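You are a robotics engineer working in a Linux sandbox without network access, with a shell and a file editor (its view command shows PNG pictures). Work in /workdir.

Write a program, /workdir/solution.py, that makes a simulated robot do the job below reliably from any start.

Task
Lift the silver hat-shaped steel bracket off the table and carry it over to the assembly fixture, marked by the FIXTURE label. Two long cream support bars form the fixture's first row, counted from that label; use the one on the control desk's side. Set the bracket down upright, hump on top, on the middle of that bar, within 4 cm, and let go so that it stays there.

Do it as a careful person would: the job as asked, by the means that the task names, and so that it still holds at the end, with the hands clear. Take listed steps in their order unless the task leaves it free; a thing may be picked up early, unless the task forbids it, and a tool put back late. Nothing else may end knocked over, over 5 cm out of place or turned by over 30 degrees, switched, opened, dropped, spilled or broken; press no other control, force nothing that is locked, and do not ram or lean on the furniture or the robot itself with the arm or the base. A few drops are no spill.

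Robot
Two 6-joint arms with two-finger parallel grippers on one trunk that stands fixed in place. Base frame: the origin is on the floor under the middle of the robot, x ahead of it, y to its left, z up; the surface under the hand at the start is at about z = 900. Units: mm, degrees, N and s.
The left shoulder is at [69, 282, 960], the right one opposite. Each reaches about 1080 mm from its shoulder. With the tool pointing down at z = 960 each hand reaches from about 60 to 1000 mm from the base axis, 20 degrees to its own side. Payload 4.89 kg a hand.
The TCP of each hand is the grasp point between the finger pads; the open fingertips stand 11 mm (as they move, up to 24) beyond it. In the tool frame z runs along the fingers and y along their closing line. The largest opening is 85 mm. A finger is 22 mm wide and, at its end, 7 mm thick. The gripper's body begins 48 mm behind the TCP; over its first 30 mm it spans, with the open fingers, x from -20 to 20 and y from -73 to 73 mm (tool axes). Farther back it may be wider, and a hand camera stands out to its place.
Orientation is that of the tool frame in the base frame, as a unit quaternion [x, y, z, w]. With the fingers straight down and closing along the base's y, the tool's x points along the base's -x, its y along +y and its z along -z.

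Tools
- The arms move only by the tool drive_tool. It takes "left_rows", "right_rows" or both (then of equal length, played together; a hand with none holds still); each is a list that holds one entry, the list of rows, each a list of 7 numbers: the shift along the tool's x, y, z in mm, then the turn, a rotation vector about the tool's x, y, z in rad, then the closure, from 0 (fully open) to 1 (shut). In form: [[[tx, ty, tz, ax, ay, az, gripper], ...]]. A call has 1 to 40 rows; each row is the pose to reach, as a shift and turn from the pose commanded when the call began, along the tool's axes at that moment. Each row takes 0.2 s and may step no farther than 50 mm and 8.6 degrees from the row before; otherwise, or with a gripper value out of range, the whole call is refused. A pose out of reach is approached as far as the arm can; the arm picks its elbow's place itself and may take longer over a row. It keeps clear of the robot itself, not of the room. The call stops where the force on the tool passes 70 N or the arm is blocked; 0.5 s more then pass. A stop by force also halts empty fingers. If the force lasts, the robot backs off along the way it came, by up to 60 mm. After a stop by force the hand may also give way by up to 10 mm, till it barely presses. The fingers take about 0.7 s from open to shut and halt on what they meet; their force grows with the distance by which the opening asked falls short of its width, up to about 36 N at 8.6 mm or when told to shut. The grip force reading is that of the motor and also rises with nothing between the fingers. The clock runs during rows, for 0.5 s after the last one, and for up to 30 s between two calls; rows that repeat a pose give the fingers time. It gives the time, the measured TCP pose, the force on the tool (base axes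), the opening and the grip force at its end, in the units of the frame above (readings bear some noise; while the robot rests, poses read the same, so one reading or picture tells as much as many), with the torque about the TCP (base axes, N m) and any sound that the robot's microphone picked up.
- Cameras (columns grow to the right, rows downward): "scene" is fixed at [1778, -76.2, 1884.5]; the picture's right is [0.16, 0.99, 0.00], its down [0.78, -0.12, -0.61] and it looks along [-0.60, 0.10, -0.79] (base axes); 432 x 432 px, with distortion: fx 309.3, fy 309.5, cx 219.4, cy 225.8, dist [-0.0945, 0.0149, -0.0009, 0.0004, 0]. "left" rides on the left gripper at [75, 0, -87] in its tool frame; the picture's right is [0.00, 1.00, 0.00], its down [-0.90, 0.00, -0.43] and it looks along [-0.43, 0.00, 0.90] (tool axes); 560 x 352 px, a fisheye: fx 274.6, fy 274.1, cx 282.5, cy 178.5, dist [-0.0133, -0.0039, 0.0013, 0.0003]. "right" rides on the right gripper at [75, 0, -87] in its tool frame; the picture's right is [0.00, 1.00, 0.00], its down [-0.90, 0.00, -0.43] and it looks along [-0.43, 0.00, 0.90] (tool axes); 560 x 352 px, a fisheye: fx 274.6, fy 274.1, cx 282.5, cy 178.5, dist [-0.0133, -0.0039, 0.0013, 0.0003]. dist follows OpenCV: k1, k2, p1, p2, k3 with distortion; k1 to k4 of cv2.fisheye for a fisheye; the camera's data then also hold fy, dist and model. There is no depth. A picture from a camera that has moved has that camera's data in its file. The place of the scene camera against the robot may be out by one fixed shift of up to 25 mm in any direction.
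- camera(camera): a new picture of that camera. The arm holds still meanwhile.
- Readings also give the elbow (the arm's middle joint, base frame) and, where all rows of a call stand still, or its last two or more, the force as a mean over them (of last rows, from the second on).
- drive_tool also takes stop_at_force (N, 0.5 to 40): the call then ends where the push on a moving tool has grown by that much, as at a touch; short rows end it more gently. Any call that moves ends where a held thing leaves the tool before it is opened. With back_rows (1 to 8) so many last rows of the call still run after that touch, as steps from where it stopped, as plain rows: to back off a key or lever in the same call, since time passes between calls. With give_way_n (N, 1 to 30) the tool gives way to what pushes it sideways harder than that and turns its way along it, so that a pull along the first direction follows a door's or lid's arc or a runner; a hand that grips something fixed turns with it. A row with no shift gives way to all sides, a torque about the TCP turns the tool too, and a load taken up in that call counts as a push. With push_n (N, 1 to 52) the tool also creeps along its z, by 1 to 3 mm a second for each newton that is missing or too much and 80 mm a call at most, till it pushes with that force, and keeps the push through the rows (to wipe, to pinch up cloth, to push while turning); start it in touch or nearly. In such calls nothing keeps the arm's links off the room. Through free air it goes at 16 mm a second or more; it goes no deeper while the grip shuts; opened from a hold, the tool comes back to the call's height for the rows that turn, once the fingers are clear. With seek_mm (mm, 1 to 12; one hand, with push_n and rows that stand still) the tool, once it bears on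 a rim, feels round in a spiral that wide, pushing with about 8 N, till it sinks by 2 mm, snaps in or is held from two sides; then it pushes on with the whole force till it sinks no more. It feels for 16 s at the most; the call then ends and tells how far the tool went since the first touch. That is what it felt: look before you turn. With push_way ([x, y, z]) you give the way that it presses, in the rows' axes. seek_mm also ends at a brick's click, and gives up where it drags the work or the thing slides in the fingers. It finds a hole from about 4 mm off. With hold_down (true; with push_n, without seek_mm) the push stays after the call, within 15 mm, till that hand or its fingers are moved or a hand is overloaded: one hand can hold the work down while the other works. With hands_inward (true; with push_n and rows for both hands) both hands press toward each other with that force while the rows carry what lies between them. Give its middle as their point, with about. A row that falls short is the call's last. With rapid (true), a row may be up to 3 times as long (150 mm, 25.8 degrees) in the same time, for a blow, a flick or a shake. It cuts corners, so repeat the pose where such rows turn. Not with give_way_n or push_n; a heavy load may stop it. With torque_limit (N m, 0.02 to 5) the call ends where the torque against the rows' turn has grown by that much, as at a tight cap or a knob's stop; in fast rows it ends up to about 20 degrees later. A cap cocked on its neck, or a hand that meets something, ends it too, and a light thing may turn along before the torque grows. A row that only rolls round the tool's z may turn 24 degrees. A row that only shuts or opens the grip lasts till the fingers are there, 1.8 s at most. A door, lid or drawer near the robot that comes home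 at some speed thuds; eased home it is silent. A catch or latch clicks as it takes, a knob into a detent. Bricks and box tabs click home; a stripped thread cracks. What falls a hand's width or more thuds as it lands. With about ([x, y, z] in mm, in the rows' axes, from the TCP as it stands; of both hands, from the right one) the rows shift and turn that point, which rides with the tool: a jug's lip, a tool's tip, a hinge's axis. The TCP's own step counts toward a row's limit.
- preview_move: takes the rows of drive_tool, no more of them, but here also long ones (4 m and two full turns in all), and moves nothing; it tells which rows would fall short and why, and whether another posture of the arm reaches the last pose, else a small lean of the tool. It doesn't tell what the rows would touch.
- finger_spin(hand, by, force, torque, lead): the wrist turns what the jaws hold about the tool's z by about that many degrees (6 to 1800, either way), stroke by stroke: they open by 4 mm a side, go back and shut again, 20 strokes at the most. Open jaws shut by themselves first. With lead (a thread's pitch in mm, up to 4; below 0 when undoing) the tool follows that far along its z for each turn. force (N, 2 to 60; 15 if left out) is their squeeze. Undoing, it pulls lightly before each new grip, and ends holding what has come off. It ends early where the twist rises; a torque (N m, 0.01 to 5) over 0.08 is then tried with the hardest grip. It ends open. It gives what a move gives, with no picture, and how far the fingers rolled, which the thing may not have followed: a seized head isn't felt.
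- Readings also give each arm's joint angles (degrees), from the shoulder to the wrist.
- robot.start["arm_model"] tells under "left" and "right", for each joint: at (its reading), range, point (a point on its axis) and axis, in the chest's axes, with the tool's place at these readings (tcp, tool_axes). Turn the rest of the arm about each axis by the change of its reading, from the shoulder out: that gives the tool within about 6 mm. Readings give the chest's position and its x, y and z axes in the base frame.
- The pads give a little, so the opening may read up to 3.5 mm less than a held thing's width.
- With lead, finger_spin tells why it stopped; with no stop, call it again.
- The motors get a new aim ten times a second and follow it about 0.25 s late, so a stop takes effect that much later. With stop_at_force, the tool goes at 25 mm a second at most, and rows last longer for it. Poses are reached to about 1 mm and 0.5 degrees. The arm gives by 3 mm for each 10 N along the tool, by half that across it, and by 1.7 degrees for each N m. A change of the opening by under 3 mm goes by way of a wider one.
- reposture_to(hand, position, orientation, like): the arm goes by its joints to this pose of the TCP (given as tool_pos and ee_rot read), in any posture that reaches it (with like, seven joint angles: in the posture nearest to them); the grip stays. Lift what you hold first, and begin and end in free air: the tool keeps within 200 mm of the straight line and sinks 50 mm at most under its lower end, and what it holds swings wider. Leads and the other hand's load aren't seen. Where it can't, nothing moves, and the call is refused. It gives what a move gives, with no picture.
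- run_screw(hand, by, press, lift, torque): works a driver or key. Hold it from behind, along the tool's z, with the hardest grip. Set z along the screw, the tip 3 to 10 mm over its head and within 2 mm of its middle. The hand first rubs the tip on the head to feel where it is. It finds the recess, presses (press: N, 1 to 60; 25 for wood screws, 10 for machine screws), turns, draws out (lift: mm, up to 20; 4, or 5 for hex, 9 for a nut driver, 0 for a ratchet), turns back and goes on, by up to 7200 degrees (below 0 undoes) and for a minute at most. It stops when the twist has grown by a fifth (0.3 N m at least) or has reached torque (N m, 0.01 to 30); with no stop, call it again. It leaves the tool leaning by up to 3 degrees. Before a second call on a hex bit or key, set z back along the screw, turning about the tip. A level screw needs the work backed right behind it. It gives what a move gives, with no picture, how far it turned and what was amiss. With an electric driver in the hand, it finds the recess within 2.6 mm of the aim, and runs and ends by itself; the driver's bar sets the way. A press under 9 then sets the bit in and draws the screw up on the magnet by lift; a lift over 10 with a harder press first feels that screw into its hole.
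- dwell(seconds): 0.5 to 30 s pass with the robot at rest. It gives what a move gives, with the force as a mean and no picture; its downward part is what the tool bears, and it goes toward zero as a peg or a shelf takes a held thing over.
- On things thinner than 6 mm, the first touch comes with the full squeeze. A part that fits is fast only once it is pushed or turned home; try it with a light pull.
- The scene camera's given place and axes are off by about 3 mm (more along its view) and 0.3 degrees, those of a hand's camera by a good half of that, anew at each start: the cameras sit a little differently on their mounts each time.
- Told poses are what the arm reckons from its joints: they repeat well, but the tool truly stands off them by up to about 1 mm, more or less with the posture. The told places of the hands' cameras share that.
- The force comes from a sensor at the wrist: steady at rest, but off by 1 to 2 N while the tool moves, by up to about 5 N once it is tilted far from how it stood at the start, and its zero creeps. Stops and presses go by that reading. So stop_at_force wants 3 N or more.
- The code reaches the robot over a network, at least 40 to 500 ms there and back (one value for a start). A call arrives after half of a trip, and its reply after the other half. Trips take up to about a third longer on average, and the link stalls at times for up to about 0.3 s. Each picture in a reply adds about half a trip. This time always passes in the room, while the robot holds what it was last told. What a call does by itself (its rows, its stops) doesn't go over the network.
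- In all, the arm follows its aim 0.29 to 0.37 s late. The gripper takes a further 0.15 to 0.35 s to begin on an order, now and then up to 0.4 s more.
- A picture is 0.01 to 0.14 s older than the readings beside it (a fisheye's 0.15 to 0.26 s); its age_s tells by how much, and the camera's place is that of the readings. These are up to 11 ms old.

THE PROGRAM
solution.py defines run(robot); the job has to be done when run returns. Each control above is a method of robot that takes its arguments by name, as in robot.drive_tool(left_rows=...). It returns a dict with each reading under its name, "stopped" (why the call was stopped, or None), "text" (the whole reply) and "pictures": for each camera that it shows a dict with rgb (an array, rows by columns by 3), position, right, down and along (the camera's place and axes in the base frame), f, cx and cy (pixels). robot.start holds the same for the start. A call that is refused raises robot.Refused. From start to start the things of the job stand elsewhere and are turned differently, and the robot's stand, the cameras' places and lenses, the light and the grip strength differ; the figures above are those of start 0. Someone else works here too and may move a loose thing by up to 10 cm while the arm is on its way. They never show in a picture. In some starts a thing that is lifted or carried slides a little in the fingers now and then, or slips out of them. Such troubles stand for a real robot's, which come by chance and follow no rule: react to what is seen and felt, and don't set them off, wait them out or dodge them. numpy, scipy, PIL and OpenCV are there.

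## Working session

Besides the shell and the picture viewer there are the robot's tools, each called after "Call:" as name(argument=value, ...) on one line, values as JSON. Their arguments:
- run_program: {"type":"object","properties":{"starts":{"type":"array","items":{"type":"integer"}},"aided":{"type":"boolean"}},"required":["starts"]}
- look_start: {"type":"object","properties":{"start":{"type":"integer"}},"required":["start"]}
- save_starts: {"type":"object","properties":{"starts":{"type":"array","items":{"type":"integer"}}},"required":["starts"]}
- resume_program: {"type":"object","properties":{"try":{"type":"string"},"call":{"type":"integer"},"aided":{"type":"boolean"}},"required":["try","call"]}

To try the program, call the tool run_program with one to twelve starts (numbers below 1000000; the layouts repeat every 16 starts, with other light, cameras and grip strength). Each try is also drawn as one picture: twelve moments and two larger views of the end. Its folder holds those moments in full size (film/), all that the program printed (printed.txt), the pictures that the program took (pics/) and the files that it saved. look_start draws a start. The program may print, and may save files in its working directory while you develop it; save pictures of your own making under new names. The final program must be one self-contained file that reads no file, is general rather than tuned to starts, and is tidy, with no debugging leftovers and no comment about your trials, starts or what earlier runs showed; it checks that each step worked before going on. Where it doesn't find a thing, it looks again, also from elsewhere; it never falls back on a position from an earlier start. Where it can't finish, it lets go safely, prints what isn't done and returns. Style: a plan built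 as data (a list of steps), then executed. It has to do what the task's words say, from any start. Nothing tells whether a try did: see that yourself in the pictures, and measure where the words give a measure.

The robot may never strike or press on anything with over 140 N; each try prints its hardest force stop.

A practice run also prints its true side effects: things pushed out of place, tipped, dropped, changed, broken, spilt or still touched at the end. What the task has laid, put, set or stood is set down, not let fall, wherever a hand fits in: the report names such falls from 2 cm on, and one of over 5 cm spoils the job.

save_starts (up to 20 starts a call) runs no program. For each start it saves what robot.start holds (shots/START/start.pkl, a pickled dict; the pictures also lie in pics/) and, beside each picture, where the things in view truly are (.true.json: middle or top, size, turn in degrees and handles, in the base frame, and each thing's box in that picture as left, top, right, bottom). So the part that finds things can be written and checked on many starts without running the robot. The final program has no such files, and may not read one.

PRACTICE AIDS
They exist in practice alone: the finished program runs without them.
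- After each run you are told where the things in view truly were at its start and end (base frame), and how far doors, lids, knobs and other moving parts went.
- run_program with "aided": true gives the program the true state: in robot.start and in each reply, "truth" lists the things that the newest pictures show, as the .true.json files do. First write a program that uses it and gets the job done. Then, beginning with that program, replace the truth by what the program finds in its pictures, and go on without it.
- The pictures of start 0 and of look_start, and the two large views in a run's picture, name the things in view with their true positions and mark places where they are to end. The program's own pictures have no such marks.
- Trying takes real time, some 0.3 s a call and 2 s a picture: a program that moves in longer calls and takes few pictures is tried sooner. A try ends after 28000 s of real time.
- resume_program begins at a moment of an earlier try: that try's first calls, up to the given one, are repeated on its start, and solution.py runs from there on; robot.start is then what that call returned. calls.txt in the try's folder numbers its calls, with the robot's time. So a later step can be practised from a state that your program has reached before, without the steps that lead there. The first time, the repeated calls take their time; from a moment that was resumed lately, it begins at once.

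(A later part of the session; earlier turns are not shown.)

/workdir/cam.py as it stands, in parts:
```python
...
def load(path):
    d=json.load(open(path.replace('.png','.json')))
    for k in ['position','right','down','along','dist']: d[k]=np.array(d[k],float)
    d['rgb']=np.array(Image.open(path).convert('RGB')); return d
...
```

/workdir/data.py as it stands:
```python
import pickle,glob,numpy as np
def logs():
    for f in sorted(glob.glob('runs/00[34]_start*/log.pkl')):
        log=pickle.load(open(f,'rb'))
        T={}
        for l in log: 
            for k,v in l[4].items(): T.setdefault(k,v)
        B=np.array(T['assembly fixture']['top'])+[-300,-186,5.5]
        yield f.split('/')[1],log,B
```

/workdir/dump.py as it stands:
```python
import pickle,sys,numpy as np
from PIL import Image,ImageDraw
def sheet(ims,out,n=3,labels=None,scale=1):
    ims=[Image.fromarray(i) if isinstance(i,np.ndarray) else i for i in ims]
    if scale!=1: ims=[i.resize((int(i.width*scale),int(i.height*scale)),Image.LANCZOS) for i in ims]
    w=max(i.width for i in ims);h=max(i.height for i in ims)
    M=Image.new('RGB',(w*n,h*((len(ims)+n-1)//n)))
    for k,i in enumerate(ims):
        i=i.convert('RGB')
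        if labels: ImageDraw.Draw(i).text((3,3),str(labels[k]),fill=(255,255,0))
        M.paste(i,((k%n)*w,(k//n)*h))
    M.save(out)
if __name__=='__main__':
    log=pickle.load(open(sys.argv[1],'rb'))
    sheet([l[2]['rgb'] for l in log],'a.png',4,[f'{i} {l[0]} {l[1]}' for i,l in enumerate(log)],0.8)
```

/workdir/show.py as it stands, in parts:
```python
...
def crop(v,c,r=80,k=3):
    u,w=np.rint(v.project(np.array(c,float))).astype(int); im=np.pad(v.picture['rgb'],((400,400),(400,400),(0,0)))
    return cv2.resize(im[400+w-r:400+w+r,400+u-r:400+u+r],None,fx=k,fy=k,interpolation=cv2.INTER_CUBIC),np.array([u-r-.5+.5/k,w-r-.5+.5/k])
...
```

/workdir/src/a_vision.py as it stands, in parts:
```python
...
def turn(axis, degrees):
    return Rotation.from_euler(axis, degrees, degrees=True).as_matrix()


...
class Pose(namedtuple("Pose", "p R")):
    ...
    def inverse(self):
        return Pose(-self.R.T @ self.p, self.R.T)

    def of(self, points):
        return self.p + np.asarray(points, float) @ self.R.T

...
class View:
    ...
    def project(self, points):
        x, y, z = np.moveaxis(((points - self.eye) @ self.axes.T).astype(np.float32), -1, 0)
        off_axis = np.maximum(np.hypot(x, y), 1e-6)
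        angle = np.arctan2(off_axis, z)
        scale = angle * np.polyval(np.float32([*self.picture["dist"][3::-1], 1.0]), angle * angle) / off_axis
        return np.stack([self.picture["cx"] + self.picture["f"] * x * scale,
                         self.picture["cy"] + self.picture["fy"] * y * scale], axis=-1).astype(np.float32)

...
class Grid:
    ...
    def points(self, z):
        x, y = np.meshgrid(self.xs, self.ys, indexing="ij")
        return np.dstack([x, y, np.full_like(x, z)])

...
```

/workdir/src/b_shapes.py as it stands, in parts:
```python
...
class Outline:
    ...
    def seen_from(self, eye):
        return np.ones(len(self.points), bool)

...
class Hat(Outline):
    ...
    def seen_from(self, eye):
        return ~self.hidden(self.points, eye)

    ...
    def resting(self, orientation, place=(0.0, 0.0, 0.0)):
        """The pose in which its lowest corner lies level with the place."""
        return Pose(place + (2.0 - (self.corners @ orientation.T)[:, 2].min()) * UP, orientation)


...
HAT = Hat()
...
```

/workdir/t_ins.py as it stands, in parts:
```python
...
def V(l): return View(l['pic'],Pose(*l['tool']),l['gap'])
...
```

```bash
cd /workdir && cat src/e_arm.py src/f_moves.py
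```

```text
# ---------------------------------------------------------------- arms

class Setback(Exception):
    """A step's check failed."""


class Arm:
    """One arm: moves along legs (lists of poses) and keeps its latest readings."""

    def __init__(self, robot, side):
        self.robot, self.side = robot, side
        self.base = np.add(robot.start["chest position"], robot.start["arm_model"][side]["point"][0])
        self.closure = 0.0
        self.note(robot.start)
        self.trail = []

    def note(self, reply):
        self.pose = pose_at(reply[self.side + "_tool_pos"], Rotation.from_quat(reply[self.side + "_ee_rot"]).as_matrix())
        self.gap = reply[self.side + "_finger_gap"]
        return reply["stopped"] if "stopped" in reply else None

    def rows(self, legs, stride=46.0):
        """Evenly spaced rows along each leg."""
        rows, here = [], self.pose
        for leg in legs:
            poses = [here, *leg]
            strides = [max(np.linalg.norm(b.p - a.p) / stride, swing(a.R, b.R) / 8.0) + 1e-6 for a, b in zip(poses, leg)]
            marks = np.cumsum([0.0, *strides])
            if marks[-1] < 0.05 and (rows or leg is not legs[-1]):
                continue
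            at = np.linspace(0.0, marks[-1], int(np.ceil(marks[-1])) + 1)[1:]
            places = np.column_stack([np.interp(at, marks, c) for c in np.transpose([pose.p for pose in poses])])
            turns = Slerp(marks, Rotation.from_matrix([pose.R for pose in poses]))(at)
            rows += [Pose(*pose) for pose in zip(places, turns.as_matrix())]
            here = leg[-1]
        return rows

    def encode(self, rows):
        steps = [self.pose.inverse() @ row for row in rows]
        return {self.side + "_rows": [[[*map(float, step.p), *map(float, Rotation.from_matrix(step.R).as_rotvec()), self.closure]
                                       for step in steps]]}

    def reaches(self, legs):
        """Whether the arm can follow the legs, without its shoulder housing swinging out over the table."""
        rows = self.rows(legs)
        ahead, aside, _ = np.transpose([row.back(242.0).p - self.base for row in rows])
        outward = np.arctan2(aside * np.sign(self.base[1]), ahead) + np.arcsin(134.0 / np.maximum(np.hypot(ahead, aside), 134.0))
        if np.degrees(outward.max()) > 14.0:
            return False
        return "would fall short" not in self.robot.preview_move(**self.encode(rows[::-len(rows) // 40][::-1]))["text"]

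    def drive(self, rows, **options):
        """One call; the places of the rows that were passed join the trail."""
        stopped = self.note(self.robot.drive_tool(**self.encode(rows), **options))
        passed = np.argmin([np.linalg.norm(row.p - self.pose.p) for row in rows[::-1]])
        self.trail += [row.p for row in rows[:len(rows) - passed]]
        return stopped

    def move(self, legs, stride=46.0):
        rows = self.rows(legs, stride)
        for first in range(0, len(rows), 40):
            self.check_arrival(self.drive(rows[first:first + 40]), rows[first:first + 40][-1])

    def check_arrival(self, stopped, goal):
        if stopped or np.linalg.norm(self.pose.p - goal.p) > 6.0:
            raise Setback(stopped or f"the {self.side} hand fell short of its goal")

    def feel(self, goal, force):
        """Go slowly toward the goal; whether the hand met something on the way."""
        rows = self.rows([[goal]], max(4.0, np.linalg.norm(goal.p - self.pose.p) / 38.0))
        stopped = self.drive(rows, stop_at_force=force)
        if stopped and "force" not in stopped:
            raise Setback(stopped)
        return bool(stopped)

    def want_gap(self, gap):
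        """Set the opening that the next move goes to."""
        self.closure = float(np.clip(1.0 - gap / OPEN, 0.0, 1.0))

    def set_gap(self, gap):
        self.want_gap(gap)
        self.drive([self.pose] * 3)

    def wait(self, seconds):
        self.note(self.robot.dwell(seconds=seconds))

    def look(self):
        return View(self.robot.camera(camera=self.side)["pictures"][self.side], self.pose, self.gap)


def move_together(robot, goals):
    """Take each arm straight to its goal, all at once."""
    rows = {arm: arm.rows([[goal]]) for arm, goal in goals.items()}
    count = max(map(len, rows.values()))
    call = {}
    for arm, own in rows.items():
        call.update(arm.encode(own + own[-1:] * (count - len(own))))
    reply = robot.drive_tool(**call)
    stops = {arm: arm.note(reply) for arm in goals}
    for arm, goal in goals.items():
        arm.check_arrival(stops[arm], goal)


# ---------------------------------------------------------------- choosing a move

Grasp = namedtuple("Grasp", "pose width opening cost")
Move = namedtuple("Move", "grasp goal normal onto_bar")

# Tool orientations (yaw, lean) for putting the bracket down on open table; the leaning ones keep the wrist high.
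PUT_DOWN = ((-90, 0), (-90, -25), (-90, -50), (90, 0), (90, 25), (90, 45), (90, 60))


def all_grasps():
    """Ways to take the bracket, as tool poses in its frame: across its width, or by the hump's two walls."""
    grasps = []
    for flip in (turn("z", 0), turn("z", 180)):
        for spare, price in ((22.0, 0.0), (12.0, 12.0)):
            for lean in range(-180, 180, 15):
                for (x, z), shallow in product(((0.0, 10.3), *Hat.PROFILE[1:5]), (0.0, 8.0)):
                    tool = pose_at((x, 0.0, z), flip @ turn("y", 180 - lean)).back(4.7 + shallow)
                    grasps.append(Grasp(tool, Hat.WIDTH, Hat.WIDTH + spare, price + abs(x) / 4.0 + 2.0 * shallow))
            for lean in range(-105, 120, 15):
                tool = pose_at((0, 0, 0), turn("z", 90) @ flip @ turn("y", 180 - lean)).back(15.0)
                lowest = tool.of([(x, 0.0, z) for x in (-11, 11) for z in (-15.0, fingertip(48.0))])[:, 2].min()
                grasps.append(Grasp(tool.moved((-2.0 - lowest) * UP), 48.0, 52.0 + spare, price + 10.0 + max(0.0, 60.0 - abs(lean)) / 2.0))
    return grasps


GRASPS = all_grasps()


def fitting_grasps(station, bracket):
    """The grasps for which the hand has room, each lifted clear of the table and priced by how awkward it is."""
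    for grasp in GRASPS:
        tool = bracket @ grasp.pose
        lean = angle_between(-tool.R[:, 2], UP)
        if lean > (65.0 if tool.R[1, 2] > 0.9 * np.linalg.norm(tool.R[:2, 2]) else 40.0):
            continue
        tips = tool.of([(x, y * grasp.width / 2.0, fingertip(grasp.width)) for x in (-11, 11) for y in (-1.3, 1.3)])
        lift = max(0.0, TABLE + 3.0 - tips[:, 2].min())
        tool = tool.moved(lift * UP)
        balls = hand_balls(grasp.opening)
        camera_height = tool.of(balls[-1, :3])[2] - balls[-1, 3] - TABLE
        clearance = min(camera_height, *(station.clearance(tool.back(way), balls) for way in (0.0, 30.0, 60.0, HOVER)))
        cramped = 4.0 * max(0.0, 10.0 - clearance) + 60.0 * max(0.0, 1.0 - clearance)
        if lift < 7.0 and clearance > -5.0:
            yield grasp._replace(pose=bracket.inverse() @ tool, cost=grasp.cost + lift + lean / 3.0 + cramped)


def possible_moves(station, bracket, bar):
    """Moves in order of merit: onto the bar, else upright onto open table, else laid ready there for turning over."""
    spot, ranked = station.open_spot(), []
    for grasp in fitting_grasps(station, bracket):
        held, start = grasp.pose.inverse(), heading((bracket @ grasp.pose).R)
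        if grasp.width == Hat.WIDTH and held.R[2, 2] < -0.99 and abs(grasp.pose.p[0]) < 3.0:
            seats = (bar @ pose_at((0, 0, 0), turn("z", yaw)) @ SEATED @ grasp.pose for yaw in (0, 180))
            goal = max(seats, key=lambda tool: tool.R[:, 0] @ station.frame.R[:, 1])
            ranked.append((grasp.cost + abs(heading(goal.R) - start) / 20.0, Move(grasp, goal, bar.R[:, 2], True)))
        for yaw, lean in PUT_DOWN:
            lying = tool_down(spot, yaw, lean).R @ held.R
            goal = HAT.resting(lying, spot) @ grasp.pose
            tilt = angle_between(lying[:, 2], UP)
            if tilt < (66.0 if grasp.width == Hat.WIDTH else 46.0):
                merit = 200.0 + tilt / 2.0
            elif tilt > 160.0:
                merit = 400.0 + 180.0 - tilt
            else:
                continue
            if (goal.of(hand_balls(grasp.opening)[-1, :3])[2] > TABLE + 32.0
                    and goal.of([(x, 0.0, fingertip(grasp.width)) for x in (-11, 11)])[:, 2].min() > TABLE + 1.0):
                ranked.append((merit + grasp.cost + abs(lean) / 4.0 + abs(yaw - start) / 20.0, Move(grasp, goal, UP, False)))
    return [move for _, move in sorted(ranked, key=lambda pair: pair[0])]
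```

```bash
cd /workdir && cat src/g_job.py; cat build.py harness.py
```

```text
# ---------------------------------------------------------------- the job

# Pairs of poses (left, right) from which both hands survey the station; each round adds two pairs.
SURVEYS = (
    ((tool_down((560, 220, 1240), 0, 20), tool_down((560, -160, 1240), 0, 20)),
     (tool_down((300, 220, 1220)), tool_down((300, -200, 1220)))),
    ((tool_down((500, 280, 1300), 0, 15), tool_down((500, -80, 1300), 0, 15)),
     (tool_down((400, 150, 1220)), tool_down((380, -280, 1220)))),
)
RIGHT_PARK = tool_down((570, -300, 1570), 0, 60)
# Places in the station's frame: the nook just before the bar, and where the left hand looks to search the whole table.
NOOK = (-35, 25, 0)
SWEEPS = (((-420, 200), (-420, -40), (-260, 60)), ((-340, -180), (-470, 80), (-330, 240)), ((-110, -110), (-130, 170), (30, 60)))
# Outline support for a sure and for a faint sighting, and the brightness that parts silver from black.
SURE, FAINT, SILVER = 0.42, 0.25, 0.75


class Job:
    """What is known so far, and the steps that change it."""

    def __init__(self, robot):
        self.robot = robot
        self.hand, self.idle = Arm(robot, "left"), Arm(robot, "right")
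        self.station = self.nook = self.bar = self.bracket = self.move = None
        self.survey, self.bare_views, self.last_places = [], [], []
        self.holding = False

    # ---- looking

    def way_to(self, goal):
        balls = hand_balls(max(self.hand.gap, OPEN * (1.0 - self.hand.closure)))
        return self.station.route(self.hand.pose, goal, balls, 20.0)

    def look_at(self, place, yaw, height=220.0):
        """A picture of the place from a clear and reachable pose at this yaw, or None."""
        inward = (self.hand.base - place) * (1, 1, 0)
        for nearer in (0.0, 50.0, 100.0, 150.0):
            tool = tool_down((*place[:2], TABLE + height), yaw)
            tool = tool.moved(45.0 * tool.R[:, 0] + nearer * inward / np.linalg.norm(inward))
            if self.station.rise(tool, hand_balls(OPEN), 20.0) <= 0.0 and self.hand.reaches(legs := self.way_to(tool)):
                self.hand.move(legs)
                return self.hand.look()
        return None

    def look_from(self, outlooks):
        views = [view for view in (self.look_at(*outlook) for outlook in outlooks) if view]
        if not views:
            raise Setback("the hand cannot get a view of the place")
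        return views

    def look_around(self, place):
        yaws = (45, -30, -105) if heading(self.hand.pose.R) > -30.0 else (-105, -30, 45)
        return self.look_from((place, yaw) for yaw in yaws)

    def table_search(self, views, grid):
        return Search(views, grid, self.station.room(grid.points(TABLE), "black bracket") > 8.0)

    def discounted(self, sighting):
        """The sighting, less whatever support the bare fixture gives to the same pose."""
        return sighting._replace(score=sighting.score - max(0.05, HAT.agreement(self.bare_views, sighting.pose) - 0.1))

    def silver_among(self, sightings):
        """The sightings of the silver bracket; a sure one of the black bracket becomes a thing to keep off."""
        silver = []
        for sighting in strongest_apart(sightings, HAT.overlap):
            if sighting.shade > SILVER or sighting.pose.R[2, 2] < 0.98 or sighting.pose.p[2] > TABLE + 18.0:
                silver.append(sighting)
            elif sighting.score > SURE:
                self.station.keep_off("black bracket", sighting.pose.of(HAT.corners))
        return silver

    def likely_places(self):
        """Where the bracket was last, then whatever looks like it in wide views of the table."""
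        yield from self.last_places
        grid = Grid(self.station.frame.of((-250, 30, 0)), (320, 420))
        if self.survey:
            views, self.survey = self.survey, []
            sightings = self.silver_among(flat_brackets(self.table_search(views, grid), FLAT[:1]))
            yield from (sighting.pose.p for sighting in sightings[:2] if sighting.score > FAINT)
        for sweep in SWEEPS:
            views = self.look_from((self.station.frame.of((x, y, 0)), 0, 270.0) for x, y in sweep)
            sightings = self.silver_among(flat_brackets(self.table_search(views, grid)))
            yield from (sighting.pose.p for sighting in sightings[:2] if sighting.score > FAINT)
        yield self.nook

    def inspect(self, place):
        """The pose of the silver bracket near the place, as seen from three sides, or None."""
        views = self.look_around(place)
        sightings = flat_brackets(self.table_search(views, Grid(place, 190)))
        silver = self.silver_among(sightings)
        if not silver or silver[0].score < SURE + 0.1:
            search = Search(views, Grid(place, 150, 3.0))
            for height in (0, 16, 45, BAR_HEIGHT) if place is self.nook else (0,):
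                sightings += [self.discounted(s) for s in tumbled_brackets(search, height) if self.station.bears(s.pose)]
            silver = self.silver_among(sightings)
        return silver[0].pose if silver and silver[0].score > SURE else None

    def follow_bracket(self, leeway):
        """Look again; the bracket must still be where it was."""
        sighting = sight_bracket([self.hand.look()], self.bracket, (2, 2, 1.5, 0, 0, 1.5))
        if sighting.score < 0.3 or np.linalg.norm((sighting.pose.p - self.bracket.p)[:2]) > leeway:
            raise Setback("the bracket is no longer where it was")
        self.bracket = Pose(np.append(sighting.pose.p[:2], self.bracket.p[2]), sighting.pose.R)

    # ---- handling

    def approach(self, short_by):
        """Feel the way along the fingers to this far short of the grasp."""
        goal = (self.bracket @ self.move.grasp.pose).back(short_by)
        if self.hand.feel(goal, 5.0) and np.linalg.norm(goal.p - self.hand.pose.p) > 7.0:
            raise Setback("the fingers met something beside the bracket")

    def check_hold(self):
        if abs(self.hand.gap - self.move.grasp.width) > 5.0:
            raise Setback("the bracket is not held as it should be")

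    def loaded_balls(self):
        return hand_balls(self.hand.gap, self.move.grasp.pose.inverse())

    # ---- steps

    def find_fixture(self):
        views = []
        for pairs in SURVEYS:
            for left, right in pairs:
                move_together(self.robot, {self.hand: left, self.idle: right})
                views += [self.hand.look(), self.idle.look()]
            self.station, self.survey = find_station(views), views[-2:]
            if self.station:
                return
        raise Setback("the label, the first row of bars and the desk were not all seen")

    def park_right_hand(self):
        self.idle.move([[RIGHT_PARK]])

    def measure_bar(self):
        self.nook = self.station.frame.of(NOOK)
        self.bare_views = self.look_around(self.nook)
        guess = self.station.frame @ pose_at(BAR_HEIGHT * UP, turn("z", 90) @ turn("y", BAR_SLOPE))
        self.bar, score = BAR_TOP.fit(self.bare_views, guess, (3, 3, 1.5, 0, 0, 0))
        if score < 0.5:
            raise Setback("the bar does not show clearly from near by")
        self.station.frame = self.station.frame.moved((self.bar.p - guess.p) * (1, 1, 0))

    def find_bracket(self):
        self.hand.want_gap(OPEN)
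        tried = []
        for place in self.likely_places():
            if np.linalg.norm((place - self.nook)[:2]) < 120.0:
                place = self.nook
            if all(np.linalg.norm((place - other)[:2]) > 60.0 for other in tried):
                tried.append(place)
                self.bracket = self.inspect(place)
                if self.bracket:
                    self.last_places = [self.bracket.p]
                    return
        raise Setback("the silver bracket was not seen")

    def reach_bracket(self):
        for self.move in possible_moves(self.station, self.bracket, self.bar)[:30]:
            tool = self.bracket @ self.move.grasp.pose
            self.hand.want_gap(self.move.grasp.opening)
            legs = self.way_to(tool.back(HOVER))
            if self.hand.reaches([*legs, [tool]]):
                break
        else:
            raise Setback("the hand has no room to take the bracket where it lies")
        self.hand.move(legs)
        self.follow_bracket(9.0)
        self.approach(36.0)
        self.follow_bracket(6.0)
        self.approach(0.0)
        self.follow_bracket(8.0)

    def grip(self):
        self.hand.set_gap(0.0)
        self.check_hold()
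        self.holding = True

    def lift(self):
        self.hand.move([[self.hand.pose.moved(CARRY_MARGIN * UP)]])
        self.check_hold()

    def carry(self):
        over_goal = self.move.goal.moved(LAST_STRETCH * self.move.normal)
        self.hand.move(self.station.carrying_route(self.hand.pose, over_goal, self.loaded_balls(), CARRY_MARGIN))
        self.check_hold()

    def set_down(self):
        if not self.hand.feel(self.move.goal.moved(-14.0 * self.move.normal), 4.0):
            raise Setback("nothing took the bracket's weight")
        self.check_hold()

    def let_go(self):
        self.hand.set_gap(self.move.grasp.opening)
        self.holding = False
        self.last_places = [(self.move.goal @ self.move.grasp.pose.inverse()).p]
        if self.hand.gap < self.move.grasp.width + 5.0:
            raise Setback("the fingers did not open")
        self.hand.move([[self.hand.pose.back(45.0)]], 25.0)

    def check_result(self):
        if not self.move.onto_bar:
            raise Setback("the bracket was first laid on open table")
        views = [self.hand.look()]
        self.hand.want_gap(OPEN)
        views += self.look_from([(self.bar.p + (-30, 0, 0), -45)])
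        sighting = self.discounted(sight_bracket(views, self.bar @ SEATED, (3, 3, 2, 2, 2, 2)))
        seat = self.bar.inverse() @ sighting.pose
        along, across, _ = seat.p
        if sighting.score < SURE or abs(along) > 15.0 or abs(across) > 8.0 or seat.R[2, 2] < 0.98 or abs(seat.R[0, 0]) < 0.94:
            raise Setback("the bracket does not sit on the middle of the bar")
        print(f"The bracket stands upright on the bar, {np.hypot(along, across):.0f} mm from its middle.")

    def withdraw(self):
        self.hand.move(self.way_to(tool_down(self.station.frame.of((-260, 130, 280)), -45)))

    # ---- after a setback

    def free_hand(self):
        """Bring the hand back to a safe state: empty, and off the work."""
        if self.holding:
            self.hand.wait(0.6)
            if self.hand.gap > 8.0:
                self.put_aside()
                self.last_places = [self.hand.pose.p]
            else:
                self.last_places = [self.hand.trail[rows_back] for rows_back in (-5, -1)]
            self.holding = False
        elif self.hand.closure == 1.0:
            self.hand.set_gap(self.move.grasp.opening)
        if self.station and self.hand.pose.p[2] < TABLE + 160.0:
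            self.hand.move([[self.hand.pose.back(45.0)]], 25.0)

    def put_aside(self):
        """Lower what the fingers hold onto open table, by touch, and open them."""
        over_spot = Pose(self.station.open_spot() + 90.0 * UP, self.hand.pose.R)
        self.hand.move(self.station.carrying_route(self.hand.pose, over_spot, self.loaded_balls(), 2.0 * CARRY_MARGIN))
        self.hand.feel(over_spot.moved(-70.0 * UP), 4.0)
        self.hand.set_gap(OPEN)


# Each step names the step to go back to when its check fails, and how often that may happen.
Step = namedtuple("Step", "name act back_to patience")
FIND_FIXTURE, FIND_BRACKET, WITHDRAW = "find the fixture", "find the silver bracket", "take the hand clear"
PLAN = [
    Step(FIND_FIXTURE, Job.find_fixture, FIND_FIXTURE, 2),
    Step("park the right hand", Job.park_right_hand, FIND_FIXTURE, 1),
    Step("measure the bar on the desk's side", Job.measure_bar, FIND_FIXTURE, 2),
    Step(FIND_BRACKET, Job.find_bracket, FIND_BRACKET, 2),
    Step("reach for the bracket", Job.reach_bracket, FIND_BRACKET, 12),
    Step("grip the bracket", Job.grip, FIND_BRACKET, 8),
    Step("lift the bracket", Job.lift, FIND_BRACKET, 20),
    Step("carry the bracket", Job.carry, FIND_BRACKET, 20),
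    Step("set the bracket down", Job.set_down, FIND_BRACKET, 8),
    Step("let go", Job.let_go, FIND_BRACKET, 3),
    Step("check that it stays on the middle of the bar", Job.check_result, FIND_BRACKET, 15),
    Step(WITHDRAW, Job.withdraw, WITHDRAW, 1),
]


def attempt(robot, act, job):
    """Run one action; the reason why it failed, or None."""
    try:
        act(job)
    except (Setback, robot.Refused) as reason:
        return str(reason)
    return None


def run(robot):
    job = Job(robot)
    names, setbacks = [step.name for step in PLAN], Counter()
    index = 0
    while index < len(PLAN):
        step = PLAN[index]
        reason = attempt(robot, step.act, job)
        if reason is None:
            index += 1
            continue
        print(f"{step.name}: {reason}")
        for _ in range(3):
            if attempt(robot, Job.free_hand, job) is None:
                break
        index = names.index(step.back_to)
        setbacks[step.name] += 1
        if setbacks[step.name] > step.patience:
            if job.station:
                attempt(robot, Job.withdraw, job)
            print("Not done: " + "; ".join(names[index:]) + ".")
            return
    print("Done.")
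import glob,sys
s=''.join(open(f).read() for f in sorted(glob.glob('/workdir/src/*.py')))
if len(sys.argv)>1: s+=open('/workdir/harness.py').read().replace('@OPTS@',sys.argv[1])
open('/workdir/solution.py','w').write(s)


# ======== practice harness (not part of the final program)
import pickle, time as _time
HARNESS = @OPTS@
_run = run
class _Spy:
    def __init__(self, robot):
        self.r = robot; self.start = robot.start; self.Refused = robot.Refused; self.T = {}; self.log = []; self.clock = 0
        self.full = open('full.txt', 'w'); self.step = ''; self.job = None; self.drops = 0; self.upd(robot.start)
        self.rng = np.random.default_rng(int(abs(robot.start['left_tool_pos'][0] * 10 + robot.start['pictures']['left']['rgb'].sum())) + HARNESS.get('seed', 0))
    def upd(self, r):
        for t in r.get('truth', []): self.T[t['name']] = t
        self.clock = r.get('clock', self.clock); return r
    def b(self):
        t = self.T.get('silver hat bracket'); return '' if not t else f"B {t['centre']} {t['yaw']} {t['tilt']}"
    def say(self, *a): print(*a, file=self.full, flush=True)
    def show(self, what, r):
        self.say(r['clock'], self.step[:12], what, r['left_tool_pos'], 'gap', r['left_finger_gap'], 'F', r['left_wrist_force'], 'J', [round(j) for j in r['left_joint angles']], (r['stopped'] or '')[:70], r.get('heard') or '', self.b())
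        if r['stopped'] and ('blocked' in r['stopped'] or ('force' in r['stopped'] and 'asked' not in r['stopped'])): print('!!', self.clock, r['stopped'][:120])
    def drive_tool(self, **k):
        if self.step.startswith('carry') and self.drops < HARNESS.get('drops', 0) and self.job.move.onto_bar:
            self.drops += 1; rows = k['left_rows'][0]; lo, hi = HARNESS.get('where', (0, 1))
            at = len(rows) - 1 - int(self.rng.integers(lo, hi + 1))
            for row in rows[max(at, 0):]: row[6] = 0.42
            k['left_rows'] = [rows[:max(at, 0) + 3]]
            r = self.upd(self.r.drive_tool(**k)); self.show('TESTDROP', r)
            r = self.upd(self.r.drive_tool(left_rows=[[[0, 0, 0, 0, 0, 0, 0.42]] * 2 + [[0, 0, -15, 0, 0, 0, 0.42], [0, 0, -30, 0, 0, 0, 1.0]]])); r['stopped'] = 'test drop'; return r
        r = self.upd(self.r.drive_tool(**k)); self.show('n%d' % len((k.get('left_rows') or k['right_rows'])[0]) + ('g' if 'stop_at_force' in k else ''), r); return r
    def dwell(self, **k): r = self.upd(self.r.dwell(**k)); self.show('dwell', r); return r
    def preview_move(self, **k):
        r = self.r.preview_move(**k)
        if 'would fall short' in r['text']: self.say('   preview', r['text'][:150])
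        return r
    def camera(self, camera):
        r = self.upd(self.r.camera(camera=camera)); arm = self.job.hand if camera == 'left' else self.job.idle
        self.log.append(dict(step=self.step, pic=r['pictures'][camera], tool=tuple(arm.pose), gap=arm.gap, truth=dict(self.T), clock=self.clock, bar=self.job.bar and tuple(self.job.bar)))
        self.say('   pic', len(self.log) - 1, self.b()); return r
def run(robot):
    global attempt, sight_bracket, print
    import builtins
    def print(*a, **k): builtins.print(*([str(a[0])[:HARNESS.get('cut', 75)], *a[1:]] if 'file' not in k and a else a), **k)
    spy = _Spy(robot); plain = attempt; names = {s.act: s.name for s in PLAN}
    def attempt(rb, act, job):
        spy.job = job; spy.step = names.get(act, 'free hand'); t0 = _time.process_time()
        reason = plain(rb, act, job); spy.say('==', spy.step, '->', reason, 'cpu %.1f' % (_time.process_time() - t0))
        if act is Job.find_bracket and reason is None:
            p = job.bracket; t = spy.T.get('silver hat bracket'); line = f'@ {np.round(p.p - job.station.frame.p).astype(int)} y{p.yaw:.0f} t{angle_between(p.R[:, 2], UP):.0f}' + (f" e{np.linalg.norm(p.p - t['centre']):.0f} t{t['tilt']}" if t else ''); spy.say(line)
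            if HARNESS.get('loud'): print(line)
        if act is Job.reach_bracket and job.move: spy.say('move', job.move.onto_bar, np.round(job.move.grasp.pose.p), np.round(job.move.grasp.pose.R[:, 2], 2), job.move.grasp[1:], np.round(job.move.goal.p), np.round(job.move.goal.R[:, 2], 2))
        return reason
    silver = Job.silver_among
    def silver_among(job, sightings):
        spy.say('   seen', ' | '.join(f'{np.round(s.pose.p).astype(int)} t{angle_between(s.pose.R[:, 2], UP):.0f} {s.score:.2f}/{s.shade:.2f}' for s in strongest_apart(sightings, HAT.overlap)[:4])); return silver(job, sightings)
    Job.silver_among = silver_among
    follow = Job.follow_bracket
    def follow_bracket(job, leeway):
        global sight_bracket
        keep = sight_bracket
        def sight_bracket(v, g, sp):
            s = keep(v, g, sp); spy.say('   follow', np.round(s.pose.p, 1), 'shift', np.round(s.pose.p - g.p, 1), '%.2f/%.2f' % (s.score, s.shade)); return s
        try: follow(job, leeway)
        finally: sight_bracket = keep
    Job.follow_bracket = follow_bracket
    for i, st in enumerate(PLAN):
        for k, v in HARNESS.get('patience', {}).items():
            if st.name.startswith(k): PLAN[i] = st._replace(patience=v)
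    try: _run(spy)
    finally: pickle.dump(spy.log, open('views.pkl', 'wb'))
```

```bash
cd /workdir && cat dev.py t_ins.py t_tum.py show.py t_mv.py; ls runs | tail -30
```

```text
import sys,time,glob,pickle
for f in sorted(glob.glob('/workdir/src/*.py')): exec(compile(open(f).read(),f,'exec'))
from data import logs
from dump import sheet
def mkpic(pic,gap):
    ax=np.array([pic['right'],pic['down'],pic['along']])
    C=np.array([[0,1,0],[-.9,0,-.4329],[-.4329,0,.9]]); C/=np.linalg.norm(C,axis=1)[:,None]
    R=ax.T@C; p=np.array(pic['position'])-R@[75,0,-87]
    return View(pic,Pose(p,R),gap)
def mk(l):
    return mkpic(l[2],{'fix':85,'survey':85,'bar':85,'high':85,'mid':66.4,'low':66.4,'at':66.4,'open':66.4,'placed':66.4}.get(l[0],43.7))
def draw(v,pose,col=(255,0,0),o=None,shape=None):
    shape=shape or HAT
    o=np.ascontiguousarray(v.picture['rgb'].copy()) if o is None else o
    px=v.project(pose.of(shape.points[shape.seen_from(pose.inverse().of(v.eye))]))
    for p in px: cv2.circle(o,(int(round(p[0])),int(round(p[1]))),0,col,-1)
    return o
from dev import *
def triples(pat='runs/01*/views.pkl'):
    for f in sorted(glob.glob(pat)):
        L=pickle.load(open(f,'rb')); run=[]
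        for i,l in enumerate(L+[dict(step='')]):
            if l['step'].startswith('find the silver'): run.append((i,l))
            else:
                if len(run)>=3: yield f,[r[1] for r in run[-3:]],run[-1][0]
                run=[]
def V(l): return View(l['pic'],Pose(*l['tool']),l['gap'])
def slack(views,pose,sp=1.5):
    out=[]
    for v in views:
        a,b=np.meshgrid(*[np.arange(-2,2.1,1)*sp]*2)
        sh=a.reshape(-1,1)*v.axes[0]+b.reshape(-1,1)*v.axes[1]
        sh=np.vstack([[0,0,0],sh])
        out.append(HAT.support([v],pose.p+sh,np.repeat(pose.R[None],len(sh),0)).max())
    return out
if __name__=='__main__':
  for f,ls,i in triples():
    views=[V(l) for l in ls]; t=ls[-1]['truth']['silver hat bracket']; bar=Pose(*ls[0]['bar'])
    st=Station(bar.p,0); c=np.mean([v.tool.p-45*v.tool.R[:,0] for v in views],axis=0)
    g=Grid(c,190); S=strongest_apart(resting_brackets(views,g,RESTS,TABLE,st.room(g.points(TABLE))>5),HAT.overlap)
    print(f[5:16],i,t['centre'],' | '.join(f"{np.round(s.pose.p).astype(int)} t{angle_between(s.pose.R[:,2],UP):.0f} {s.score:.2f} {np.round(slack(views,s.pose,1.0),2)}" for s in S[:3]))
from dev import *
from t_ins import V
for a in sys.argv[1:]:
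    d,i=a.split(':'); L=pickle.load(open(f'runs/{d}/views.pkl','rb')); ls=L[int(i):][:3]
    views=[V(l) for l in ls]; t=ls[-1]['truth']['silver hat bracket']
    c=np.mean([v.tool.p-45*v.tool.R[:,0] for v in views],axis=0); print(a,t['centre'],t['yaw'],t['tilt'],np.round(c))
    def show(n,S,t0): print('  ',n,'%.1fs'%(time.time()-t0),' | '.join(f"{np.round(s.pose.p).astype(int)} y{s.pose.yaw:.0f} t{angle_between(s.pose.R[:,2],UP):.0f} {s.score:.2f}/{s.shade:.1f}" for s in sorted(S,key=lambda s:-s.score)[:4]))
    t0=time.time(); show('flat',flat_brackets(Search(views,Grid(c,190))),t0)
    se=Search(views,Grid(c,150,3.0))
    for h in (0,16,45,75):
        t0=time.time(); show(h,tumbled_brackets(se,h),t0)
from dev import *
from t_ins import V
from PIL import Image
def boxes(v,o,st,k,names=None,off=(0,0)):
    for n,(x0,x1,y0,y1,h) in FURNITURE.items():
        if names and n not in names: continue
        P=st.frame.of([(x,y,z) for z in (0,h) for x,y in((x0,y0),(x1,y0),(x1,y1),(x0,y1))])
        for a,b in [(0,1),(1,2),(2,3),(3,0),(4,5),(5,6),(6,7),(7,4),(0,4),(1,5),(2,6),(3,7)]:
            px=((v.project(np.linspace(P[a],P[b],12))-off)*k).astype(np.int32); cv2.polylines(o,[px],False,(0,255,0),1)
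def crop(v,c,r=80,k=3):
    u,w=np.rint(v.project(np.array(c,float))).astype(int); im=np.pad(v.picture['rgb'],((400,400),(400,400),(0,0)))
    return cv2.resize(im[400+w-r:400+w+r,400+u-r:400+u+r],None,fx=k,fy=k,interpolation=cv2.INTER_CUBIC),np.array([u-r-.5+.5/k,w-r-.5+.5/k])
if __name__=='__main__':
    rows=[]
    for a in sys.argv[1:]:
        d,ids=a.split(':'); L=pickle.load(open(f'runs/{d}/views.pkl','rb')); row=[]
        for i in map(int,ids.split(',')):
            l=L[i]; v=V(l); t=l['truth']['silver hat bracket']; o,off=crop(v,t['centre'],70,3); row.append(o); print(d,i,t['centre'],t['yaw'],t['tilt'])
        rows.append(np.hstack(row))
    Image.fromarray(np.vstack(rows)).save('a.png')
from dev import *
st=Station(np.array([720,-56,975.]),0); bar=pose_at((720,-56,975.5),turn('x',-4.5)@turn('z',90))
def desc(m,b):
    t=b@m.grasp.pose
    return f'bar={m.onto_bar} g={np.round(m.grasp.pose.p)} head={heading(t.R):.0f} z={np.round(t.R[:,2],2)} w={m.grasp.width} o={m.grasp.opening} c={m.grasp.cost:.0f} goal head={heading(m.goal.R):.0f} z={np.round(m.goal.R[:,2],2)} tilt={angle_between((m.goal@m.grasp.pose.inverse()).R[:,2],UP):.0f}'
rng=np.random.default_rng(0)
if __name__=='__main__':
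  for roll in (0,180,90):
    n=ok=tight=0; bad=[]
    while n<60:
        b=HAT.resting(turn('z',rng.uniform(0,360))@turn('x',roll),st.frame.of((rng.uniform(-130,-20),rng.uniform(-110,190),0)))
        if signed_distance(*st.offsets(b.of(HAT.points))).min()<0: continue
        n+=1; ms=possible_moves(st,b,bar); ok+=bool(ms); tight+=bool(ms) and ms[0].grasp.cost>130
        if not ms or ms[0].grasp.cost>130: bad.append((*np.round(b.p-st.frame.p)[:2].astype(int).tolist(),round(b.yaw),ms and round(ms[0].grasp.cost)))
    print(roll,n,ok,tight,bad)
005_start7
006_start1
006_start6
006_start7
007_start1
007_start6
007_start7
008_start1
008_start6
008_start7
009_start1
009_start6
009_start7
010_start0
010_start2
011_start1
011_start12
011_start6
011_start7
011_start8
011_start9
012_start10
012_start11
012_start13
012_start3
012_start4
013_start13
013_start14
013_start15
013_start4
```

```bash
cd /workdir && cut -c1-230 runs/013_start4/full.txt | grep -v "^[0-9.]* .* n[0-9]* " | tail -90
```

```text
   pic 19 B [622.0, 127.0, 911.0] -56.0 0
   pic 20 B [622.0, 127.0, 911.0] -56.0 0
   seen [620 128 911] t0 0.52/1.08 | [751 -91 911] t0 0.23/0.98 | [ 765 -135  912] t180 0.21/1.10 | [767  74 912] t180 0.18/1.01
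   seen [620 128 911] t0 0.52/1.08 | [751 -91 911] t0 0.23/0.98 | [ 765 -135  912] t180 0.21/1.10 | [767  74 912] t180 0.18/1.01
== find the silver bracket -> None cpu 15.9
@ [-101  184   11] y124 t0 e3 t0
   pic 21 B [622.0, 127.0, 911.0] -56.0 0
   follow [624.6 124.8 915.5] shift [ 4.8 -3.6  4.7] 0.73/0.98
121.2 reach for th n15g [624.0, 124.4, 962.0] gap 66.4 F [0.7, 0.4, 0.4] J [16, 22, 0, 90, 113, 90, 139]   B [622.0, 127.0, 911.0] -56.0 0
   pic 22 B [622.0, 127.0, 911.0] -56.0 0
   follow [623.1 124.9 911. ] shift [-1.6  0.1  0.2] 0.65/0.77
124.8 reach for th n10g [623.0, 124.8, 925.4] gap 66.4 F [0.4, 0.1, 0.5] J [15, 24, 0, 93, 117, 90, 140]   B [622.0, 127.0, 911.0] -56.0 0
   pic 23 B [622.0, 127.0, 911.0] -56.0 0
   follow [622.9 124.6 913.6] shift [-0.1 -0.3  2.8] 0.75/0.70
== reach for the bracket -> None cpu 0.4
move True [ 0.  0. 15.] [ 0. -0. -1.] (44.0, 66.0, np.float64(2.84591215417198e-07)) [ 720.  -54. 1000.] [ 0.   -0.08 -1.  ]
== grip the bracket -> None cpu 0.0
== lift the bracket -> None cpu 0.0
135.8 carry the br TESTDROP [720.3, -53.5, 1026.9] gap 50.0 F [0.2, 0.6, 0.4] J [25, 45, 0, 45, 91, 86, -65]   B [589.0, -132.0, 940.0] -149.0 117
== carry the bracket -> test drop cpu 0.0
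139.7 free hand dwell [720.4, -51.4, 1057.0] gap 0.0 F [0.1, 0.1, -0.3] J [25, 45, 0, 40, 87, 86, -65]   B [563.0, -112.0, 911.0] -134.0 180
== free hand -> None cpu 0.0
   pic 24 B [563.0, -112.0, 911.0] -134.0 180
   pic 25 B [563.0, -112.0, 911.0] -134.0 180
   pic 26 B [563.0, -112.0, 911.0] -134.0 180
   seen [ 561 -115  912] t180 0.42/1.02 | [751 -91 911] t0 0.25/0.94 | [ 765 -135  912] t180 0.20/1.11 | [ 648 -194  911] t0 0.18/0.86
   seen [ 561 -115  912] t180 0.42/1.02 | [751 -91 911] t0 0.25/0.94 | [ 765 -135  912] t180 0.20/1.11 | [ 648 -194  911] t0 0.18/0.86
   pic 27 B [563.0, -112.0, 911.0] -134.0 180
   pic 28 B [563.0, -112.0, 911.0] -134.0 180
   pic 29 B [563.0, -112.0, 911.0] -134.0 180
   seen [ 308 -244  911] t0 0.65/0.31 | [ 561 -113  912] t180 0.49/1.30 | [177 255 924] t90 0.42/0.98 | [177 129 924] t90 0.34/0.93
   pic 30 B [563.0, -112.0, 911.0] -134.0 180
   pic 31 B [563.0, -112.0, 911.0] -134.0 180
   pic 32 B [563.0, -112.0, 911.0] -134.0 180
   seen [ 563 -113  912] t180 0.42/1.11 | [607  -1 924] t90 0.27/0.98 | [ 452 -281  912] t180 0.20/0.84 | [687  33 912] t180 0.19/0.88
   seen [ 563 -113  912] t180 0.42/1.11 | [ 656 -198  947] t58 0.27/0.43 | [607  -1 924] t90 0.27/0.98 | [668 -48 948] t103 0.24/0.66
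== find the silver bracket -> None cpu 22.8
@ [-157  -57   12] y46 t180 e1 t180
== reach for the bracket -> the hand has no room to take the bracket where it lies cpu 0.1
move True [ 0.  0. 15.] [ 0. -0. -1.] (44.0, 66.0, np.float64(2.84591215417198e-07)) [ 720.  -54. 1000.] [ 0.   -0.08 -1.  ]
== free hand -> None cpu 0.0
   pic 33 B [563.0, -112.0, 911.0] -134.0 180
   pic 34 B [563.0, -112.0, 911.0] -134.0 180
   pic 35 B [563.0, -112.0, 911.0] -134.0 180
   seen [ 563 -113  912] t180 0.41/1.08 | [607  -1 924] t90 0.27/1.00 | [686  33 912] t180 0.20/0.89 | [ 452 -281  912] t180 0.19/0.86
   seen [ 563 -113  912] t180 0.41/1.08 | [607  -1 924] t90 0.27/1.00 | [ 658 -197  945] t58 0.27/0.43 | [667 -47 949] t103 0.24/0.67
   pic 36 B [563.0, -112.0, 911.0] -134.0 180
   pic 37 B [563.0, -112.0, 911.0] -134.0 180
   pic 38 B [563.0, -112.0, 911.0] -134.0 180
   seen [ 308 -245  911] t0 0.65/0.30 | [ 560 -113  912] t180 0.47/1.34 | [177 257 924] t90 0.42/0.98 | [177 163 924] t90 0.36/0.83
   pic 39 B [563.0, -112.0, 911.0] -134.0 180
   pic 40 B [563.0, -112.0, 911.0] -134.0 180
   pic 41 B [563.0, -112.0, 911.0] -134.0 180
   seen [190 365 912] t180 0.22/1.01 | [190 317 912] t180 0.21/1.01 | [365 355 924] t90 0.18/0.88 | [282 366 912] t180 0.17/0.91
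   seen [294 337 951] t84 0.26/0.89 | [147 323 939] t107 0.25/0.18 | [190 365 912] t180 0.22/1.01 | [215 317 911] t0 0.19/1.01
   pic 42 B [563.0, -112.0, 911.0] -134.0 180
   pic 43 B [563.0, -112.0, 911.0] -134.0 180
   pic 44 B [563.0, -112.0, 911.0] -134.0 180
   seen [ 308 -244  911] t0 0.70/0.25 | [188 295 911] t0 0.35/0.97 | [276 166 924] t90 0.19/0.99 | [ 309 -186  924] t90 0.16/0.90
   pic 45 B [563.0, -112.0, 911.0] -134.0 180
   pic 46 B [563.0, -112.0, 911.0] -134.0 180
   pic 47 B [563.0, -112.0, 911.0] -134.0 180
   seen [ 560 -113  912] t180 0.38/1.00 | [475 -27 924] t90 0.28/0.99 | [ 452 -273  912] t180 0.23/0.76 | [522 301 911] t0 0.23/0.69
   pic 48 B [563.0, -112.0, 911.0] -134.0 180
   pic 49 B [563.0, -112.0, 911.0] -134.0 180
   pic 50 B [563.0, -112.0, 911.0] -134.0 180
   seen [ 566 -115  912] t180 0.45/1.24 | [ 306 -201  912] t180 0.29/0.24 | [616 -27 924] t90 0.18/0.73 | [509  -9 911] t0 0.18/0.94
   seen [ 566 -115  912] t180 0.45/1.24 | [ 306 -201  912] t180 0.29/0.24 | [616 -27 924] t90 0.18/0.73 | [509  -9 911] t0 0.18/0.94
== find the silver bracket -> None cpu 21.7
@ [-154  -59   12] y46 t180 e4 t180
   pic 51 B [563.0, -112.0, 911.0] -134.0 180
   follow [ 561.6 -114.4  911.2] shift [-4.5  0.5 -1.1] 0.63/1.02
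288.0 reach for th n15g [571.0, -104.5, 968.3] gap 56.0 F [0.2, 0.8, 0.9] J [40, 36, 0, 70, 107, 105, 86]   B [563.0, -112.0, 911.0] -134.0 180
   pic 52 B [563.0, -112.0, 911.0] -134.0 180
   follow [ 561.1 -114.5  913. ] shift [-0.6 -0.1  0.7] 0.58/0.85
290.9 reach for th n10g [574.2, -101.4, 951.6] gap 56.0 F [1.9, 1.1, 1.6] J [40, 36, 0, 72, 109, 105, 86] stopped in row 7 (left hand): the force on the tool changed by as much  B [563.0, -112.0, 911.0] -134.0 180
== reach for the bracket -> the fingers met something beside the bracket cpu 0.2
move False [ 23.   0. -21.] [ 0.26 -0.    0.97] (44.0, 56.0, np.float64(360.7977290583119)) [340.  91. 932.] [-0.  0. -1.]
== free hand -> None cpu 0.0
   pic 53 B [563.0, -112.0, 911.0] -134.0 180
   pic 54 B [563.0, -112.0, 911.0] -134.0 180
   pic 55 B [563.0, -112.0, 911.0] -134.0 180
   seen [ 563 -113  912] t180 0.46/1.11 | [748  -2 924] t90 0.30/1.14 | [607   1 924] t90 0.25/0.99 | [686  33 912] t180 0.24/0.89
   seen [ 563 -113  912] t180 0.46/1.11 | [748  -2 924] t90 0.30/1.14 | [607   1 924] t90 0.25/0.99 | [686  33 912] t180 0.24/0.89
== find the silver bracket -> None cpu 5.6
@ [-157  -57   12] y46 t180 e2 t180
== reach for the bracket -> the hand has no room to take the bracket where it lies cpu 0.1
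move False [ 23.   0. -21.] [ 0.26 -0.    0.97] (44.0, 56.0, np.float64(360.7977290583119)) [340.  91. 932.] [-0.  0. -1.]
== free hand -> None cpu 0.0
== take the hand clear -> None cpu 0.0
```

```bash
cd /workdir && cat > t_a.py <<'E'
from dev import *
from t_ins import V
from show import crop
from PIL import Image
L=pickle.load(open('runs/013_start4/views.pkl','rb'))
rows=[]
for ids in ((30,31,32),(51,52,53)):
    row=[]
    for i in ids:
        l=L[i]; v=V(l); t=l['truth']['silver hat bracket']; r=70 if i not in(51,52) else 140; k=420/2/r
        o,off=crop(v,t['centre'],r,k)
        pose=HAT.resting(turn('z',46)@turn('x',180),np.array([563.,-112.5,900]))
        px=(v.project(pose.of(HAT.points[HAT.seen_from(pose.inverse().of(v.eye))]))-off)*k
        o=np.ascontiguousarray(o)
        for p in px: cv2.circle(o,(int(round(p[0])),int(round(p[1]))),1,(255,0,0),-1)
        row.append(o)
    rows.append(np.hstack(row))
Image.fromarray(np.vstack(rows)).save('a.png')
E
python t_a.py
```

```text
(no output)
```

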